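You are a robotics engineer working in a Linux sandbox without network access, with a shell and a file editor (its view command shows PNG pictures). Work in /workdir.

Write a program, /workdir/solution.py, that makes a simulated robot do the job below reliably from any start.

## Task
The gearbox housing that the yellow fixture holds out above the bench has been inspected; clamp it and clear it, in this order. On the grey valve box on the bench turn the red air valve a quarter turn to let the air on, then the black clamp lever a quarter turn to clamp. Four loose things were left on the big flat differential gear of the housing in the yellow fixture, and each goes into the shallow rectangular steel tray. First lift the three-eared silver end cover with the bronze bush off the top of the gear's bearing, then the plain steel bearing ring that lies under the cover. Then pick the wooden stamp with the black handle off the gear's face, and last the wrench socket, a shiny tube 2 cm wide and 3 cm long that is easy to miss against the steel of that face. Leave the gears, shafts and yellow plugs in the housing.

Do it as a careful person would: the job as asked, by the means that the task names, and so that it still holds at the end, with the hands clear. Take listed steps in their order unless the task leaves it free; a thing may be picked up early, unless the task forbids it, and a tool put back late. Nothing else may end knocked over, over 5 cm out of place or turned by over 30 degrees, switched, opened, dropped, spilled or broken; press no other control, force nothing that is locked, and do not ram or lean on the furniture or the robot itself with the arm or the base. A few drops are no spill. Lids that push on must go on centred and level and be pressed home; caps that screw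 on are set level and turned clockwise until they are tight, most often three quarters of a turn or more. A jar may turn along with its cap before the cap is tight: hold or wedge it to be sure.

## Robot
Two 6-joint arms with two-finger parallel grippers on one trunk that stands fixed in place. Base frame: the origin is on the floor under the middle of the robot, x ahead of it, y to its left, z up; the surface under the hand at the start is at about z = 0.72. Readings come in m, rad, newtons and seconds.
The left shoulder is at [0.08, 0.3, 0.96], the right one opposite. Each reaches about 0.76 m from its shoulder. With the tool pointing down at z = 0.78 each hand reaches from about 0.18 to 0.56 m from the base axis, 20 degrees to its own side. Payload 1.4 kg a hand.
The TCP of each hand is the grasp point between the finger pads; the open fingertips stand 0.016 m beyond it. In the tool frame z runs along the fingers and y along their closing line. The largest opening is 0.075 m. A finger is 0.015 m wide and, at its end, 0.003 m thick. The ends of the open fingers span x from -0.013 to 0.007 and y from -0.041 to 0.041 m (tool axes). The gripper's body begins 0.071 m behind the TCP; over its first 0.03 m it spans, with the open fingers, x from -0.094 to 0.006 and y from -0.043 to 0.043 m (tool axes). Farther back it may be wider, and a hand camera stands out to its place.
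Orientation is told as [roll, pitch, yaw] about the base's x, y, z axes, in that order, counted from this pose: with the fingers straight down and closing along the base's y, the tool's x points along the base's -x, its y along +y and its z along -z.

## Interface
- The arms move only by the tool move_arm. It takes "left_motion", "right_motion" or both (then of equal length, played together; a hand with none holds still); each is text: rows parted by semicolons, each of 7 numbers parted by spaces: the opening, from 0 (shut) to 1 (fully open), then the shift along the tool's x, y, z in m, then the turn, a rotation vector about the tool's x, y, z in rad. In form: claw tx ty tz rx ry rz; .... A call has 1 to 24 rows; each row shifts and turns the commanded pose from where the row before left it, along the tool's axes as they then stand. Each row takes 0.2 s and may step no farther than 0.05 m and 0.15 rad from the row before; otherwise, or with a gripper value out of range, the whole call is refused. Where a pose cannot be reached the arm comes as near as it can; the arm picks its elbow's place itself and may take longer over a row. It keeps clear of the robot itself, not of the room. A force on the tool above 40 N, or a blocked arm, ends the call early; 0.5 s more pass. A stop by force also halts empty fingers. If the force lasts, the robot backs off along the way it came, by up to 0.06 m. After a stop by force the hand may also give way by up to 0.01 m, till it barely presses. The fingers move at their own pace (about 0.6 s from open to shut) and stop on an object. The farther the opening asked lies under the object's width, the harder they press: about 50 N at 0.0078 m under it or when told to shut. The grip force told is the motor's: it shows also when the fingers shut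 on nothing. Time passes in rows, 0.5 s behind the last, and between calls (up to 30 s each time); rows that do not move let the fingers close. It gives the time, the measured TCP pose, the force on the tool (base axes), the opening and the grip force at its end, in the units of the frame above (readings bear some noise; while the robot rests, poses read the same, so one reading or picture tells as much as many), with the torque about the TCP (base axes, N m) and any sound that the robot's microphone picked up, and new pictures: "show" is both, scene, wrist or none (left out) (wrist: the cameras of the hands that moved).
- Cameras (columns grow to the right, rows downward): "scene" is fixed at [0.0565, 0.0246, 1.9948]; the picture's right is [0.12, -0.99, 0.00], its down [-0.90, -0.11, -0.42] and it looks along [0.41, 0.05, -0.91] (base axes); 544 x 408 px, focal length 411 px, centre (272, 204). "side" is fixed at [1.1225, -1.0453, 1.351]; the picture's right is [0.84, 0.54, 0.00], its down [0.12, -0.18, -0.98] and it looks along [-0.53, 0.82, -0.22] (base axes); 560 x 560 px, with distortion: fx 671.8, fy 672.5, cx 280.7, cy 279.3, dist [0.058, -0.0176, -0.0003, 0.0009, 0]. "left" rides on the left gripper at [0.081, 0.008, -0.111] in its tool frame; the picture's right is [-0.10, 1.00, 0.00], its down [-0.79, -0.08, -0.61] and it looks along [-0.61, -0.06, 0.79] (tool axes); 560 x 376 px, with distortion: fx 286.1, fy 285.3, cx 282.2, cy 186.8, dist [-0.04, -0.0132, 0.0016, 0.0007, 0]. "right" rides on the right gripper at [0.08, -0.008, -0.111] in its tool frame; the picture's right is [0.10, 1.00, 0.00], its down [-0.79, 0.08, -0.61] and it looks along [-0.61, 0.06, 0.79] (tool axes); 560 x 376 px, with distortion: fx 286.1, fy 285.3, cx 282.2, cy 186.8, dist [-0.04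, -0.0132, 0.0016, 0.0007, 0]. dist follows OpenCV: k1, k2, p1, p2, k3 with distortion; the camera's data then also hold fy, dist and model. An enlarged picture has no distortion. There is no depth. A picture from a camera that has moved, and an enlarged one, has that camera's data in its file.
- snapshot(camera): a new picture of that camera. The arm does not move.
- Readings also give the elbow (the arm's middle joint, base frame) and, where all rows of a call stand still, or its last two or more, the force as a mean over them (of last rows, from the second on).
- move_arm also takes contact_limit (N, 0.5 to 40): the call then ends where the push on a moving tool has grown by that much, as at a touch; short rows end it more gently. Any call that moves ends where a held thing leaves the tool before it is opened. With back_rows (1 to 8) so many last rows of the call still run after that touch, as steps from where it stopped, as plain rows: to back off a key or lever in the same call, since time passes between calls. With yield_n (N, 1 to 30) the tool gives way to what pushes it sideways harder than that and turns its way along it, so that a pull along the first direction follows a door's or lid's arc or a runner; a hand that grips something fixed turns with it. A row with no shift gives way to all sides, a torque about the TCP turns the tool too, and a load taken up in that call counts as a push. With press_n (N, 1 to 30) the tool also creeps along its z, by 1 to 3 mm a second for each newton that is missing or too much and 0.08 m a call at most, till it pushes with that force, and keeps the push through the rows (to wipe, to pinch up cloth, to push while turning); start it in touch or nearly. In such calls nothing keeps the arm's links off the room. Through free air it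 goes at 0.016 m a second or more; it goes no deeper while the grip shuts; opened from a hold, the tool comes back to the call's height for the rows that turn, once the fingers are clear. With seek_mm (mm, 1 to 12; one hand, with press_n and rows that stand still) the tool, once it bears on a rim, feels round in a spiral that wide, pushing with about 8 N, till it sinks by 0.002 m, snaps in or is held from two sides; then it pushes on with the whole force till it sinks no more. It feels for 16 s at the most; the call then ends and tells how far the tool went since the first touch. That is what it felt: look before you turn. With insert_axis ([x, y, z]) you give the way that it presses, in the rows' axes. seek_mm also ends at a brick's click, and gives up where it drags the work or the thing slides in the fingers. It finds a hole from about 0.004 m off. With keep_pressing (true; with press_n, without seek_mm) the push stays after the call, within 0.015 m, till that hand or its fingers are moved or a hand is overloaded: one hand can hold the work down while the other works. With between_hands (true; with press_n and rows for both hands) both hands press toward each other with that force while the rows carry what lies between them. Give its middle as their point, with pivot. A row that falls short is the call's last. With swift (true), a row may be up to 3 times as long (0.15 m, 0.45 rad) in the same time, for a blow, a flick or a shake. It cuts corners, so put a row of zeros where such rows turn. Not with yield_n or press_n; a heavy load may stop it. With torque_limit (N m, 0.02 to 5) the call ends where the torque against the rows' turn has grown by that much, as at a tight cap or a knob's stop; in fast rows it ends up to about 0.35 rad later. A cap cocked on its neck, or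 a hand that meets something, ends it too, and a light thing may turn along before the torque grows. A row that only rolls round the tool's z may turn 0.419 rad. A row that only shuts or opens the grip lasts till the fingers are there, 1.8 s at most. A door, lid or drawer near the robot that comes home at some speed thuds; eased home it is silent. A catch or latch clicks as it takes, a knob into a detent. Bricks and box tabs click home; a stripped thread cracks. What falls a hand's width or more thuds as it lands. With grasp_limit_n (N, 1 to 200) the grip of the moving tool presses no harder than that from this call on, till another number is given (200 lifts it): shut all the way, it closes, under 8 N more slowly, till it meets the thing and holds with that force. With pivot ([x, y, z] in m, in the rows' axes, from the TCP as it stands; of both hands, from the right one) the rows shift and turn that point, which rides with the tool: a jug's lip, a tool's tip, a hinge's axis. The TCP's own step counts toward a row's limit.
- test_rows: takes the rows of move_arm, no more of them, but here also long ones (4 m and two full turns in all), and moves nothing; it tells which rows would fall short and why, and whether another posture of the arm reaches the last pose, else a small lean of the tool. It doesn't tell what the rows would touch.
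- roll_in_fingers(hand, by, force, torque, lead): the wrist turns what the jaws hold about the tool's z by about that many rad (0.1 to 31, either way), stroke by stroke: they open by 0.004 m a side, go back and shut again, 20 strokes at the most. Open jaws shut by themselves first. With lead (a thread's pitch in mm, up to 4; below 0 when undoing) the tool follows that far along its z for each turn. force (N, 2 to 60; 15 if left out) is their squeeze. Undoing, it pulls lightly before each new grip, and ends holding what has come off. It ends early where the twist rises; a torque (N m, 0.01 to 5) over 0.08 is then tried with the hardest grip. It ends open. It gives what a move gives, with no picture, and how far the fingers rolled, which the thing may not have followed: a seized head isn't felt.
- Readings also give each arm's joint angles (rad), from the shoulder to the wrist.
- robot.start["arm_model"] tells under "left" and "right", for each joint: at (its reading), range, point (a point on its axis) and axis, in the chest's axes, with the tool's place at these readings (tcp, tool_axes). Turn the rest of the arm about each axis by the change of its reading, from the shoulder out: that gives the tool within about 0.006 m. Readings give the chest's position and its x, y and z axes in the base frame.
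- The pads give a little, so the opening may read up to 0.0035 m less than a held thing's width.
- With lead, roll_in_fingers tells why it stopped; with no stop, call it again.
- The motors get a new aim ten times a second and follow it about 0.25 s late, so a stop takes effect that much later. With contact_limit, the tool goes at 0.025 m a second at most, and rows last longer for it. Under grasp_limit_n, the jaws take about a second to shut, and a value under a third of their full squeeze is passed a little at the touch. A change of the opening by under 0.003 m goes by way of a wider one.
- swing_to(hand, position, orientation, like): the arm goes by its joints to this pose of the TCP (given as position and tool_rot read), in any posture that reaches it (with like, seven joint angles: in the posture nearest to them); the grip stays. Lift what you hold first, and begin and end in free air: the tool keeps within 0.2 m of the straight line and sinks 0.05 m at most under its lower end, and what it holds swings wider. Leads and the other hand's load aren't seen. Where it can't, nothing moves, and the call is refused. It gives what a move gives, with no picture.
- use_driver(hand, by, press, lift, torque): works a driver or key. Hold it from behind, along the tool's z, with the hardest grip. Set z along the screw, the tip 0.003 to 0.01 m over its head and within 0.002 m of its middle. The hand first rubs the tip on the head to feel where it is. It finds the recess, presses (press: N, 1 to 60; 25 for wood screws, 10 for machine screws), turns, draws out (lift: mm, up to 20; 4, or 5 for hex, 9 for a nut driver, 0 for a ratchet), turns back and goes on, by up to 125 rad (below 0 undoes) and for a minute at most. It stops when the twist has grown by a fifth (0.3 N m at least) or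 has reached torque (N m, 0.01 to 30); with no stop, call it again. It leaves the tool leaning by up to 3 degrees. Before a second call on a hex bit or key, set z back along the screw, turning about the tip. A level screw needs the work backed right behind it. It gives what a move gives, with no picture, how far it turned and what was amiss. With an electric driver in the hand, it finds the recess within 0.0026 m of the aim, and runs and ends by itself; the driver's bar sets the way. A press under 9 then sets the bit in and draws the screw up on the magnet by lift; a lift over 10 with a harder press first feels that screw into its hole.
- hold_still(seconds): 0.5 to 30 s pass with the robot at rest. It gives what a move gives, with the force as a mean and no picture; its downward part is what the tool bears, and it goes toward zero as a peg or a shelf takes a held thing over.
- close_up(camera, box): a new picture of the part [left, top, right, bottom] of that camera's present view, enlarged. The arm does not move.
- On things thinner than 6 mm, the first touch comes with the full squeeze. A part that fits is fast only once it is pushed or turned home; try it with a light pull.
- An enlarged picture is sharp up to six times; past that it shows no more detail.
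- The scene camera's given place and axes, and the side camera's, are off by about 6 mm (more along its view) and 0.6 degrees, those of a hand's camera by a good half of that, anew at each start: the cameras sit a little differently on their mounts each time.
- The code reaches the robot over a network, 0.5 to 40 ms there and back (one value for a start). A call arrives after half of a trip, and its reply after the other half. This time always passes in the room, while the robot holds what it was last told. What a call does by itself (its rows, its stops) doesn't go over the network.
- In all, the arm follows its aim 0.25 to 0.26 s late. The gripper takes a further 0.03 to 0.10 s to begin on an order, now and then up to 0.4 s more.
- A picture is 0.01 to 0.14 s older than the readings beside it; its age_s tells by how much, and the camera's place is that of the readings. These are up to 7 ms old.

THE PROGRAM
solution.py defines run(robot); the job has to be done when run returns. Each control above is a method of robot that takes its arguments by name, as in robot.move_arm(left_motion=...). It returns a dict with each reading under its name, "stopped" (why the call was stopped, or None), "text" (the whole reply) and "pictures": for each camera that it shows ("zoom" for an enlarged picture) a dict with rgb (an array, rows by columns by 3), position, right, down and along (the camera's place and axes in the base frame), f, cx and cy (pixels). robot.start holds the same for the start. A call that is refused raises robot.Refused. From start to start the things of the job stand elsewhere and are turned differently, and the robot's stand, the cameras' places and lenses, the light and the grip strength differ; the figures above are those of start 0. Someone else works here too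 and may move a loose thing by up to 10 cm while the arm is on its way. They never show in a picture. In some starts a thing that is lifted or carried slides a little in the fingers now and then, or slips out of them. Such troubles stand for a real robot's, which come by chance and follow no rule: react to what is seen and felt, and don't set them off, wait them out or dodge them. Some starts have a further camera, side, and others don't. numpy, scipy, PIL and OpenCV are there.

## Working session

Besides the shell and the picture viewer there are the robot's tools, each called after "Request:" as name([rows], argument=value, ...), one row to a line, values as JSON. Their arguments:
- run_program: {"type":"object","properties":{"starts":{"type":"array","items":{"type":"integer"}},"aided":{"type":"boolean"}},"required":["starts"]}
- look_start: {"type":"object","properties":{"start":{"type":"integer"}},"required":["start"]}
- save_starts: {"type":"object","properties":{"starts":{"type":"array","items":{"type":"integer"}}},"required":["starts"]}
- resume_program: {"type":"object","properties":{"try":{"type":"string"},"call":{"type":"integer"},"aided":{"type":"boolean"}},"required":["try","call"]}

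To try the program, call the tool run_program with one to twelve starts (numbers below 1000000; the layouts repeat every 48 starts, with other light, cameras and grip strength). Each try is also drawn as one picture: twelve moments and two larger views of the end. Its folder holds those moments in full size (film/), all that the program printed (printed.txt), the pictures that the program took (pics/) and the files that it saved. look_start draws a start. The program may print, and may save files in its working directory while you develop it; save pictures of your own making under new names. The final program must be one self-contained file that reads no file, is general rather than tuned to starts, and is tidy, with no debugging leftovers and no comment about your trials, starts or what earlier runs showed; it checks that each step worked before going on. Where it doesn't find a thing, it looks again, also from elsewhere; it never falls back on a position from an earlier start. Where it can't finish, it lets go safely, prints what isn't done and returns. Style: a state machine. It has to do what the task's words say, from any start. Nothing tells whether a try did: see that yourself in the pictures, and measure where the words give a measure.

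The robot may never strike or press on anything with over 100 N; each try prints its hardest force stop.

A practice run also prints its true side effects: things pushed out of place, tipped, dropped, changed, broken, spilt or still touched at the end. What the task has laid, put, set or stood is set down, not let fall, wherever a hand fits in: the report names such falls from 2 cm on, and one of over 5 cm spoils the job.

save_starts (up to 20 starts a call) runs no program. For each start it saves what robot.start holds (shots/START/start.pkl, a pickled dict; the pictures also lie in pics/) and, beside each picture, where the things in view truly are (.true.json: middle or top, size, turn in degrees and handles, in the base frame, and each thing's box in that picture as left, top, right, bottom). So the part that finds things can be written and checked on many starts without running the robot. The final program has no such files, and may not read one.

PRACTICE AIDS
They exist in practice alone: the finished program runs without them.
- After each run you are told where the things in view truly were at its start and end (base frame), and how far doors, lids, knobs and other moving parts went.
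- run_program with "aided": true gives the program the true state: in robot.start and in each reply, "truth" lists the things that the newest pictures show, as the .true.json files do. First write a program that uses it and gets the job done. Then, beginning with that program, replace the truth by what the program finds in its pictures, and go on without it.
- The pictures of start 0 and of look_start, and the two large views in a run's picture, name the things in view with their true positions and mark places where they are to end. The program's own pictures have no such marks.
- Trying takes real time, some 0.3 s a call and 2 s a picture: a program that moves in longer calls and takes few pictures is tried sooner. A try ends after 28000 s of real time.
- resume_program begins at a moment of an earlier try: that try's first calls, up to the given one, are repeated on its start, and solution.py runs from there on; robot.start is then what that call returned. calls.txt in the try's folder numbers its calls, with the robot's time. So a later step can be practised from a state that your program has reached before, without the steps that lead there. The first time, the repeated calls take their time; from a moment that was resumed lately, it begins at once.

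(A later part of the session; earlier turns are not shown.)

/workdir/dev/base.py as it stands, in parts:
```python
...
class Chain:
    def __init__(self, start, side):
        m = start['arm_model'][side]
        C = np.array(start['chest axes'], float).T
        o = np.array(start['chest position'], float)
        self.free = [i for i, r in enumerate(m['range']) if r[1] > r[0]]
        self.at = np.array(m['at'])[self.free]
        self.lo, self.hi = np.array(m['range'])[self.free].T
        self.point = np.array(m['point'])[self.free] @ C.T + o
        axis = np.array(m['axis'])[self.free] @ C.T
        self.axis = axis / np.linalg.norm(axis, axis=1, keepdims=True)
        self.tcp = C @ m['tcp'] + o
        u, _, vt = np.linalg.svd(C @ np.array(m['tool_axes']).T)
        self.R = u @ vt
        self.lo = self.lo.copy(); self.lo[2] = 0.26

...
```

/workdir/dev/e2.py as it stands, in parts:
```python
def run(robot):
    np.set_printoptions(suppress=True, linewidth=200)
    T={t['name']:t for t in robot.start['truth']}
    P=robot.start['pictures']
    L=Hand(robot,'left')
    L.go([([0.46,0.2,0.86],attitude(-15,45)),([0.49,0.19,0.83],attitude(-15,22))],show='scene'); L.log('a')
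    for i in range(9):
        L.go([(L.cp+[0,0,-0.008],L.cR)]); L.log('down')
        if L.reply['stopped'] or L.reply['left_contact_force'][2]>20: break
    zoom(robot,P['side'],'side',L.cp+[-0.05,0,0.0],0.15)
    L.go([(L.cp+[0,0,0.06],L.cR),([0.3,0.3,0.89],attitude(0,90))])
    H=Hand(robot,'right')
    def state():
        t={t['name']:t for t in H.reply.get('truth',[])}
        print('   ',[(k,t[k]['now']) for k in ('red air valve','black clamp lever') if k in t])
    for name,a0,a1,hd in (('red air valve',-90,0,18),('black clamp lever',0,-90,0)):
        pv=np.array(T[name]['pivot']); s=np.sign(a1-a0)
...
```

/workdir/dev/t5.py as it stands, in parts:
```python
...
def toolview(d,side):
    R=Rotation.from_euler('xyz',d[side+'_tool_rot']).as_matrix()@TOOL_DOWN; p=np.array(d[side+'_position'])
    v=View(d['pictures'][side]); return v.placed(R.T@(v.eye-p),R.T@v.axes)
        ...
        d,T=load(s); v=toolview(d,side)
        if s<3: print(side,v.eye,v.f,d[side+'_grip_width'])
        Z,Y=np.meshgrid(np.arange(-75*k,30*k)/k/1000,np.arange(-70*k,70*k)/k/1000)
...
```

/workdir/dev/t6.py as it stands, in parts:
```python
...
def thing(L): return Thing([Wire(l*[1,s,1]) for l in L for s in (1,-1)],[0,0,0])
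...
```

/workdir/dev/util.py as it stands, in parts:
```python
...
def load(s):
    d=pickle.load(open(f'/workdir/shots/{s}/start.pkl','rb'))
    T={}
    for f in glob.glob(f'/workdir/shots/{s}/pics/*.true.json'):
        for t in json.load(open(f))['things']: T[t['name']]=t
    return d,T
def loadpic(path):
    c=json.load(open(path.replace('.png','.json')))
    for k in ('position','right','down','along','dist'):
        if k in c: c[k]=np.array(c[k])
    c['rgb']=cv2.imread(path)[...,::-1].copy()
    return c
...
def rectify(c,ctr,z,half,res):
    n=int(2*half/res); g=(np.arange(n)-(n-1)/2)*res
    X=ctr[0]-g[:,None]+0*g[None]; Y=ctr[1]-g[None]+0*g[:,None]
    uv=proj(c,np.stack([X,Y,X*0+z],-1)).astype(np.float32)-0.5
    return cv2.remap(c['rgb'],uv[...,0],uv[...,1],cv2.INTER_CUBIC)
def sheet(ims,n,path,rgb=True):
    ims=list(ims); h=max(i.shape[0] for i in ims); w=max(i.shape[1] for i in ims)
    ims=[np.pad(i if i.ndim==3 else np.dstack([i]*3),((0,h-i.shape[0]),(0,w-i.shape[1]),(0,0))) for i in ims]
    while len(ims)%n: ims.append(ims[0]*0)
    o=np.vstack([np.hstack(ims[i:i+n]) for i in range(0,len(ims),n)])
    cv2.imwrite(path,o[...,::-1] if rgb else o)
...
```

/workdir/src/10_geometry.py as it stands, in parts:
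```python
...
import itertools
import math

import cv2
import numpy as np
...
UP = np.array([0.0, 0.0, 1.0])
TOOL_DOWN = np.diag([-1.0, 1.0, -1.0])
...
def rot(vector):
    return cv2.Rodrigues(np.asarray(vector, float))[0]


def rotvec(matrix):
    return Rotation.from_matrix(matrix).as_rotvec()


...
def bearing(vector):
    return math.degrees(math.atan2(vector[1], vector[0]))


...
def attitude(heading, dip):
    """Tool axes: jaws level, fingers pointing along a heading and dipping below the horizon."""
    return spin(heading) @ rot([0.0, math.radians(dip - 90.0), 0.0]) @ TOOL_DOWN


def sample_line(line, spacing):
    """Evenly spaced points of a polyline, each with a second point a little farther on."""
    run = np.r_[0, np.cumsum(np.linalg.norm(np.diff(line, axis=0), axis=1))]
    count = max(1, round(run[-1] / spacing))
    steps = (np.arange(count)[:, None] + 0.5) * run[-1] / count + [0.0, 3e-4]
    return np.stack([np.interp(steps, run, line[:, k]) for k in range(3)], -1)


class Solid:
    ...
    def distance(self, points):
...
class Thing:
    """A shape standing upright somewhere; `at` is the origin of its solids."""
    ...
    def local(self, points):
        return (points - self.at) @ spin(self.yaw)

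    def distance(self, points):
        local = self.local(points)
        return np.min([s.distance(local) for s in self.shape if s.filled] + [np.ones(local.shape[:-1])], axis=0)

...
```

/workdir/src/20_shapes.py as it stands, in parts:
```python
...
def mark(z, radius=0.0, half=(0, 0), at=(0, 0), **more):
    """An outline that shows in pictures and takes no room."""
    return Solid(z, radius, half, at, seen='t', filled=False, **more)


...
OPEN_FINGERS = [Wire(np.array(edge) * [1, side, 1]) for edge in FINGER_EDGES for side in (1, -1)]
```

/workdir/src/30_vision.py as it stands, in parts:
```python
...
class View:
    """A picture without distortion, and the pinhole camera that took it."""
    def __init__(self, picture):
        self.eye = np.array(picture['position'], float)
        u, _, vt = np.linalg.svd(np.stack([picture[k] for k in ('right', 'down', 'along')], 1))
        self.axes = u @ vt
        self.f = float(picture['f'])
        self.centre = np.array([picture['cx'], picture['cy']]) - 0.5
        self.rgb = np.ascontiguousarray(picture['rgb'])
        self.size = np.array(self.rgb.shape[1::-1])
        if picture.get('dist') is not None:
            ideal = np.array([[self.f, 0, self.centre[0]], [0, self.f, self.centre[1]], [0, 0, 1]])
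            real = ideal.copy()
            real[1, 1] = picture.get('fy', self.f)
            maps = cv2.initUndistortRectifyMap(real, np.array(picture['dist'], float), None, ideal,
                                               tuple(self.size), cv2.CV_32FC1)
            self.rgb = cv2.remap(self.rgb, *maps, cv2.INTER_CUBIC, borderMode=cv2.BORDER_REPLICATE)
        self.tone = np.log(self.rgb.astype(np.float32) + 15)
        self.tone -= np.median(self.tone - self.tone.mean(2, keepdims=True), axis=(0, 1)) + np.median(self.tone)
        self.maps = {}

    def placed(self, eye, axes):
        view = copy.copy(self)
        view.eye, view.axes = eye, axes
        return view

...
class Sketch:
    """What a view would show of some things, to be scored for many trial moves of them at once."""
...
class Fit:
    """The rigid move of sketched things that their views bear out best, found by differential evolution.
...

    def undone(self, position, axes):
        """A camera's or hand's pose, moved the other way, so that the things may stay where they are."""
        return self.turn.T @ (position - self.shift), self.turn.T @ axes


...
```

```bash
cd /workdir; cat > src/40_arm.py <<'E'


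# ---------------------------------------------------------------- the arms

class Trouble(Exception):
    """A step did not work out."""


class Chain:
    """The joints of one arm, to tell beforehand which poses it reaches."""

    def __init__(self, start, side):
        model = start['arm_model'][side]
        chest, origin = np.array(start['chest axes'], float).T, np.array(start['chest position'], float)
        free = [k for k, (low, high) in enumerate(model['range']) if high > low]
        self.at = np.array(model['at'])[free]
        self.low, self.high = np.array(model['range'])[free].T + [[0.04], [-0.04]]
        self.low[2] = 0.3  # a stretched elbow leaves no room for corrections
        self.points = np.array(model['point'])[free] @ chest.T + origin
        self.axes = np.array(model['axis'])[free] @ chest.T
        self.tool = Pose(chest @ model['tcp'] + origin, squared(chest @ np.array(model['tool_axes']).T))
        self.shoulder = self.points[1]

    def forward(self, angles):
        turn, shift, points, axes = np.eye(3), np.zeros(3), [], []
        for point, axis, change in zip(self.points, self.axes, angles - self.at):
            points.append(turn @ point + shift)
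            axes.append(turn @ axis)
            joint = rot(axis * change)
            turn, shift = turn @ joint, turn @ (point - joint @ point) + shift
        return Pose(turn @ self.tool.at + shift, turn @ self.tool.axes), np.array(points), np.array(axes)

    def reaches(self, pose):
        angles = self.at
        for _ in range(30):
            tool, points, axes = self.forward(angles)
            miss = np.r_[pose.at - tool.at, 0.2 * cv2.Rodrigues(pose.axes @ tool.axes.T)[0].ravel()]
            if np.linalg.norm(miss) < 5e-4:
                return True
            jacobian = np.vstack([np.cross(axes, tool.at - points).T, 0.2 * axes.T])
            step = jacobian.T @ np.linalg.solve(jacobian @ jacobian.T + 1e-5 * np.eye(6), miss)
            angles = np.clip(angles + step / max(1, np.abs(step).max() / 0.4), self.low, self.high)
        return False


class Hand:
    """One arm. Its poses are true ones: the readings plus an error that the hand's camera measures."""

    def __init__(self, robot, side):
        self.robot, self.side, self.reply = robot, side, robot.start
        self.outward = 1 if side == 'left' else -1
        self.chain = Chain(robot.start, side)
        self.home = self.command = self.reading()
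        self.claw, self.lag = 1.0, np.zeros(6)
        self.offset, self.twist = np.zeros(3), np.eye(3)
        self.site, self.errors = None, {}
        self.mount = self.find_mount(View(robot.start['pictures'][side]))

    def find_mount(self, view):
        """Where the camera sits on the hand, from its picture of the open fingers."""
        view = view.placed(self.reading().inward(Pose(view.eye, view.axes)))
        fit = Fit([Sketch(view, [Thing(OPEN_FINGERS, np.zeros(3))])], view.eye, [0.013] * 3 + [0.012] * 3, 3000)
        return fit.undone(Pose(view.eye, view.axes)) if fit.edges > 0.35 else Pose(view.eye, view.axes)

    def reading(self):
        turn = Rotation.from_euler('xyz', self.reply[self.side + '_tool_rot']).as_matrix()
        return Pose(np.array(self.reply[self.side + '_position'], float), turn @ TOOL_DOWN)

    def pose(self):
        reading = self.reading()
        return Pose(reading.at + self.offset, reading.axes @ self.twist)

    def as_read(self, pose):
        return Pose(pose.at - self.offset, pose.axes @ self.twist.T)

    def width(self):
        return self.reply[self.side + '_grip_width']

    def force(self):
        return np.array(self.reply[self.side + '_contact_force'])

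    def reaches(self, *poses):
        return all(self.chain.reaches(self.as_read(pose)) for pose in poses)

    def heading_to(self, point):
        return bearing(point - self.chain.shoulder)

    def steepest(self, at, heading, dips):
        """The pose at a point with the first of the dips that the arm can take."""
        poses = [Pose(at, attitude(heading, dip)) for dip in dips]
        return next((pose for pose in poses if self.reaches(pose)), poses[-1])

    def work_at(self, site):
        """Take up the error last measured at a site; it differs from site to site."""
        self.site = site
        self.offset, self.twist = self.errors.get(site, (np.zeros(3), np.eye(3)))

    def send(self, rows, **options):
        text = '; '.join(' '.join('%.5f' % value for value in (self.claw, *row)) for row in rows)
        self.reply = self.robot.move_arm(**{self.side + '_motion': text}, **options)
        if self.reply['stopped']:
            self.command, self.lag = self.reading(), np.zeros(6)
            raise Trouble('the %s arm was stopped: %s' % (self.side, self.reply['stopped']))

    def follow(self, goals, pace):
        """Straight through the goals at up to pace metres a row, starting and ending gently."""
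        knots = [self.command] + [Pose(pose.at + self.lag[:3], rot(self.lag[3:]) @ pose.axes)
                                  for pose in map(self.as_read, goals)]
        turns = [rotvec(a.axes.T @ b.axes) for a, b in zip(knots, knots[1:])]
        run = np.cumsum([0] + [max(np.linalg.norm(b.at - a.at), np.linalg.norm(turn) / 3, 1e-6)
                               for a, b, turn in zip(knots, knots[1:], turns)])
        count = math.ceil(run[-1] / pace) + 1
        strides = np.minimum(np.minimum(np.arange(count), np.arange(count)[::-1]) + 1, 2)
        rows = []
        for place in np.interp(np.cumsum(strides) / strides.sum() * run[-1], run, np.arange(len(knots))):
            k = min(int(place), len(turns) - 1)
            pose = Pose(knots[k].at + (place - k) * (knots[k + 1].at - knots[k].at),
                        knots[k].axes @ rot((place - k) * turns[k]))
            step, self.command = self.command.inward(pose), pose
            rows.append(np.r_[step.at, rotvec(step.axes)])
        for part in np.array_split(rows, math.ceil(len(rows) / 24)):
            self.send(part)

    def travel(self, *goals):
        self.lag = np.zeros(6)
        self.follow(goals, 0.035)

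    def creep(self, *goals):
        self.follow(goals, 0.008)

    def settle(self, goal, within=0.001, tries=6, lead=0.02):
        """Lead the command past the goal until the soft, sticky joints have truly got there."""
        for _ in range(tries):
            pose = self.pose()
            miss = np.r_[goal.at - pose.at, rotvec(goal.axes @ pose.axes.T)]
            if np.linalg.norm(miss[:3]) < within:
                break
            self.lag = np.clip(self.lag + miss, *np.outer([-1, 1], [lead] * 3 + [0.06] * 3))
            self.creep(goal)
        return np.linalg.norm(goal.at - self.pose().at)

    def open_to(self, width, **options):
        self.claw = min(width / FULL_OPENING, 1.0)
        self.send(np.zeros((3, 6)), **options)

    def look(self):
        picture = self.robot.snapshot(camera=self.side)['pictures'][self.side]
        return View(picture).placed(self.pose().outward(self.mount))

    def register(self, things, shift, turn):
        """Look at known things and correct the hand's error, by up to shift (m) and turn (deg). Gives the view."""
        view, pose = self.look(), self.pose()
        wide = turn > 5
        for spread, samples, border, most in (((shift, turn), 30000 if wide else 4000, -50 if wide else -5, 200),
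                                              ((shift / 3, turn / 4), 1000, 4, 600)):
            fit = Fit([Sketch(view, things, (), border, most)], pose.point([0, 0, -0.1]),
                      np.repeat([spread[0], math.radians(spread[1])], 3), samples)
            pose = fit.undone(pose)
            view = view.placed(pose.outward(self.mount))
        if fit.edges < 0.17:
            raise Trouble('the %s hand does not recognise what is before it' % self.side)
        self.offset, self.twist = pose.at - self.reading().at, self.reading().axes.T @ pose.axes
        self.errors[self.site] = self.offset, self.twist
        return view

    def outline(self, opening):
        """Balls (centres in the tool's axes, radii) that stand for the fingers, the body and the camera."""
        balls = [(x, side * (opening * 500 + y), z, 1.5)
                 for z, upper, thick in FINGER_SECTIONS for side in (1, -1)
                 for x, y in ((3.5, 1.5), (3.5, thick - 1.5), (upper / 2, thick - 1.5), (upper + 1.5, 1.5))]
        balls += [(x, y, z, 6) for x in (0, -45, -88) for y in (-50, -25, 0, 25, 50) for z in (-72, -100)]
        balls += [(x, 8 * self.outward, -115, radius) for x, radius in ((20, 9), (38, 9), (56, 9), (81, 15))]
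        balls = np.array(balls) / 1000.0
        return balls[:, :3], balls[:, 3]

    def clearance(self, at, axes, opening, obstacles):
        """The least gap between the hand and the obstacles, for one tool position or many."""
        centres, radii = self.outline(opening)
        points = np.asarray(at)[..., None, :] + centres @ axes.T
        return np.min([(thing.distance(points) - radii).min(-1) for thing in obstacles], axis=0)
E
python - <<'E'
s=open('/workdir/src/10_geometry.py').read()
s=s.replace("import math\n","import math\nfrom typing import NamedTuple\n")
s=s.replace('''def sample_line''','''def squared(axes):
    """The rotation nearest to rounded axes."""
    u, _, vt = np.linalg.svd(axes)
    return u @ vt


class Pose(NamedTuple):
    at: np.ndarray
    axes: np.ndarray

    def point(self, local):
        return self.at + self.axes @ local

    def outward(self, local):
        return Pose(self.point(local.at), self.axes @ local.axes)

    def inward(self, other):
        return Pose((other.at - self.at) @ self.axes, self.axes.T @ other.axes)

    def moved(self, back=0.0, up=0.0):
        """Drawn back along the fingers, and raised."""
        return Pose(self.point([0.0, 0.0, -back]) + UP * up, self.axes)


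def sample_line''')
open('/workdir/src/10_geometry.py','w').write(s)
s=open('/workdir/src/30_vision.py').read()
s=s.replace('''        u, _, vt = np.linalg.svd(np.stack([picture[k] for k in ('right', 'down', 'along')], 1))
        self.axes = u @ vt
''','''        self.axes = squared(np.stack([picture[k] for k in ('right', 'down', 'along')], 1))
''')
s=s.replace('''    def placed(self, eye, axes):
        view = copy.copy(self)
        view.eye, view.axes = eye, axes''','''    def placed(self, pose):
        view = copy.copy(self)
        view.eye, view.axes = pose''')
s=s.replace('''    def undone(self, position, axes):''','''    def undone(self, pose):''').replace("return self.turn.T @ (position - self.shift), self.turn.T @ axes","return Pose(self.shift, self.turn).inward(pose)")
open('/workdir/src/30_vision.py','w').write(s)
E
cat >> src/20_shapes.py <<'E'
FINGER_SECTIONS = [(15, -8, 3.5), (8, -14, 4.5), (0, -21, 6), (-9, -29, 7.5), (-20, -39, 12), (-32, -50, 17),
                   (-46, -62, 23.5), (-60, -70, 23.5)]  # place along the finger, upper edge, thickness
FULL_OPENING = 0.075
E
cd dev; python - <<'E'
from lib import *
import glob
d,T=load(19); print({k:d[k] for k in d if k.endswith('position') or k.endswith('rot')}); print(d['arm_model']['left']['range'])
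print([(n,t['centre']) for n,t in T.items()][:40])
ims=[load(s)[0]['pictures'][c]['rgb'] for s in (19,) for c in ('scene','side')]
x=sorted(glob.glob('../runs/009_start8/pics/*_left.png'))
ims+=[loadpic(k)['rgb'][::-1,::-1] for k in x[4:6]]
x=sorted(glob.glob('../runs/009_start6/pics/*_left.png'))
ims+=[loadpic(k)['rgb'][::-1,::-1] for k in x[4:6]]
sheet(ims,3,'/tmp/v/a.png')
E
```

```text
{'left_position': [0.3068, 0.3001, 1.0344], 'left_tool_rot': [0.01, -0.499, -0.01], 'right_position': [0.1865, -0.6242, 0.8864], 'right_tool_rot': [-0.01, 0.005, -0.002], 'chest position': [0.0002, 0.0001, 0.9599]}
[[-2.58309, 3.01942], [-1.53589, 2.05949], [0.0, 0.0], [0.03491, 3.05433], [-1.53589, 1.53589], [0.03491, 3.10669], [-2.05949, 2.05949]]
[('red air valve', [0.343, -0.548, 0.794]), ('black clamp lever', [0.276, -0.637, 0.794]), ('bearing end cover', [0.655, -0.307, 1.227]), ('steel drip tray', [0.247, -0.301, 0.732]), ('bearing outer ring', [0.654, -0.303, 1.209]), ('inspection stamp', [0.577, -0.282, 1.195]), ('socket', [0.64, -0.23, 1.175]), ('gauge plunger', [0.042, -0.933, 0.801]), ('plugs drawer', [0.259, -0.358, 0.597]), ('taper roller bearing', [0.481, -0.382, 0.735]), ('gauge lifting lever', [0.015, -0.968, 0.858]), ('short-pinion output shaft', [0.59, 0.365, 1.314]), ('gearbox housing', [0.676, 0.366, 1.294]), ('input shaft', [0.656, 0.277, 1.357])]
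```

View /tmp/v/a.png

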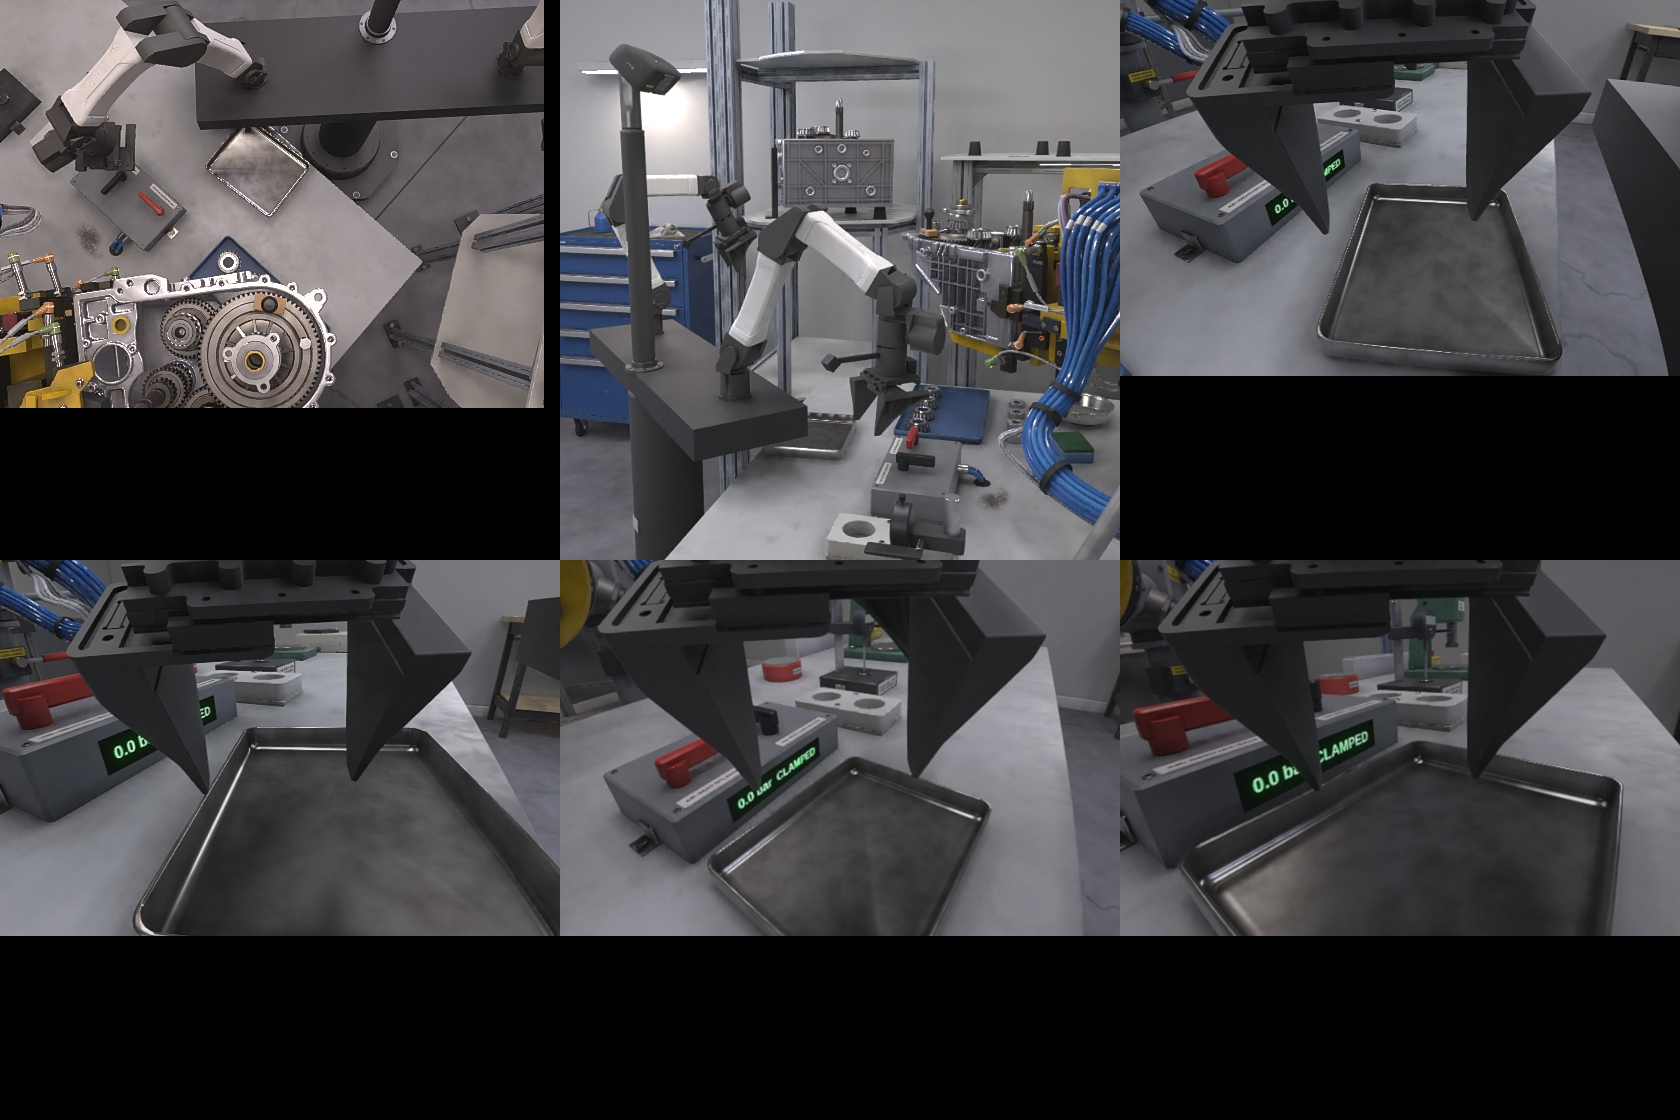

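```bash
cd /workdir/dev; python - <<'E'
from lib import *
from util import rectify
# shoulder plate: rectify two scene views at a few heights
ims=[]
for s in (19,34,0):
    c=load(s)[0]['pictures']['scene']; c={k:(np.array(v) if k!='f' else v) for k,v in c.items()}
    im=rectify(c,[0.1,-0.1],0.89,0.45,0.0015).copy()
    for x in (0.1,0.15,0.2): cv2.line(im,(0,int((0.55-x)/.0015)),(600,int((0.55-x)/.0015)),(255,0,0),1)
    for y in (-0.4,0): cv2.line(im,(int((0.35-y)/.0015),0),(int((0.35-y)/.0015),600),(255,0,0),1)
    ims.append(im); print(c['position'])
sheet(ims,3,'/tmp/v/a.png')
E
```

```text
[ 0.5649 -0.2694  2.0467]
[0.6415 0.1266 2.0332]
[0.0565 0.0246 1.9948]
```

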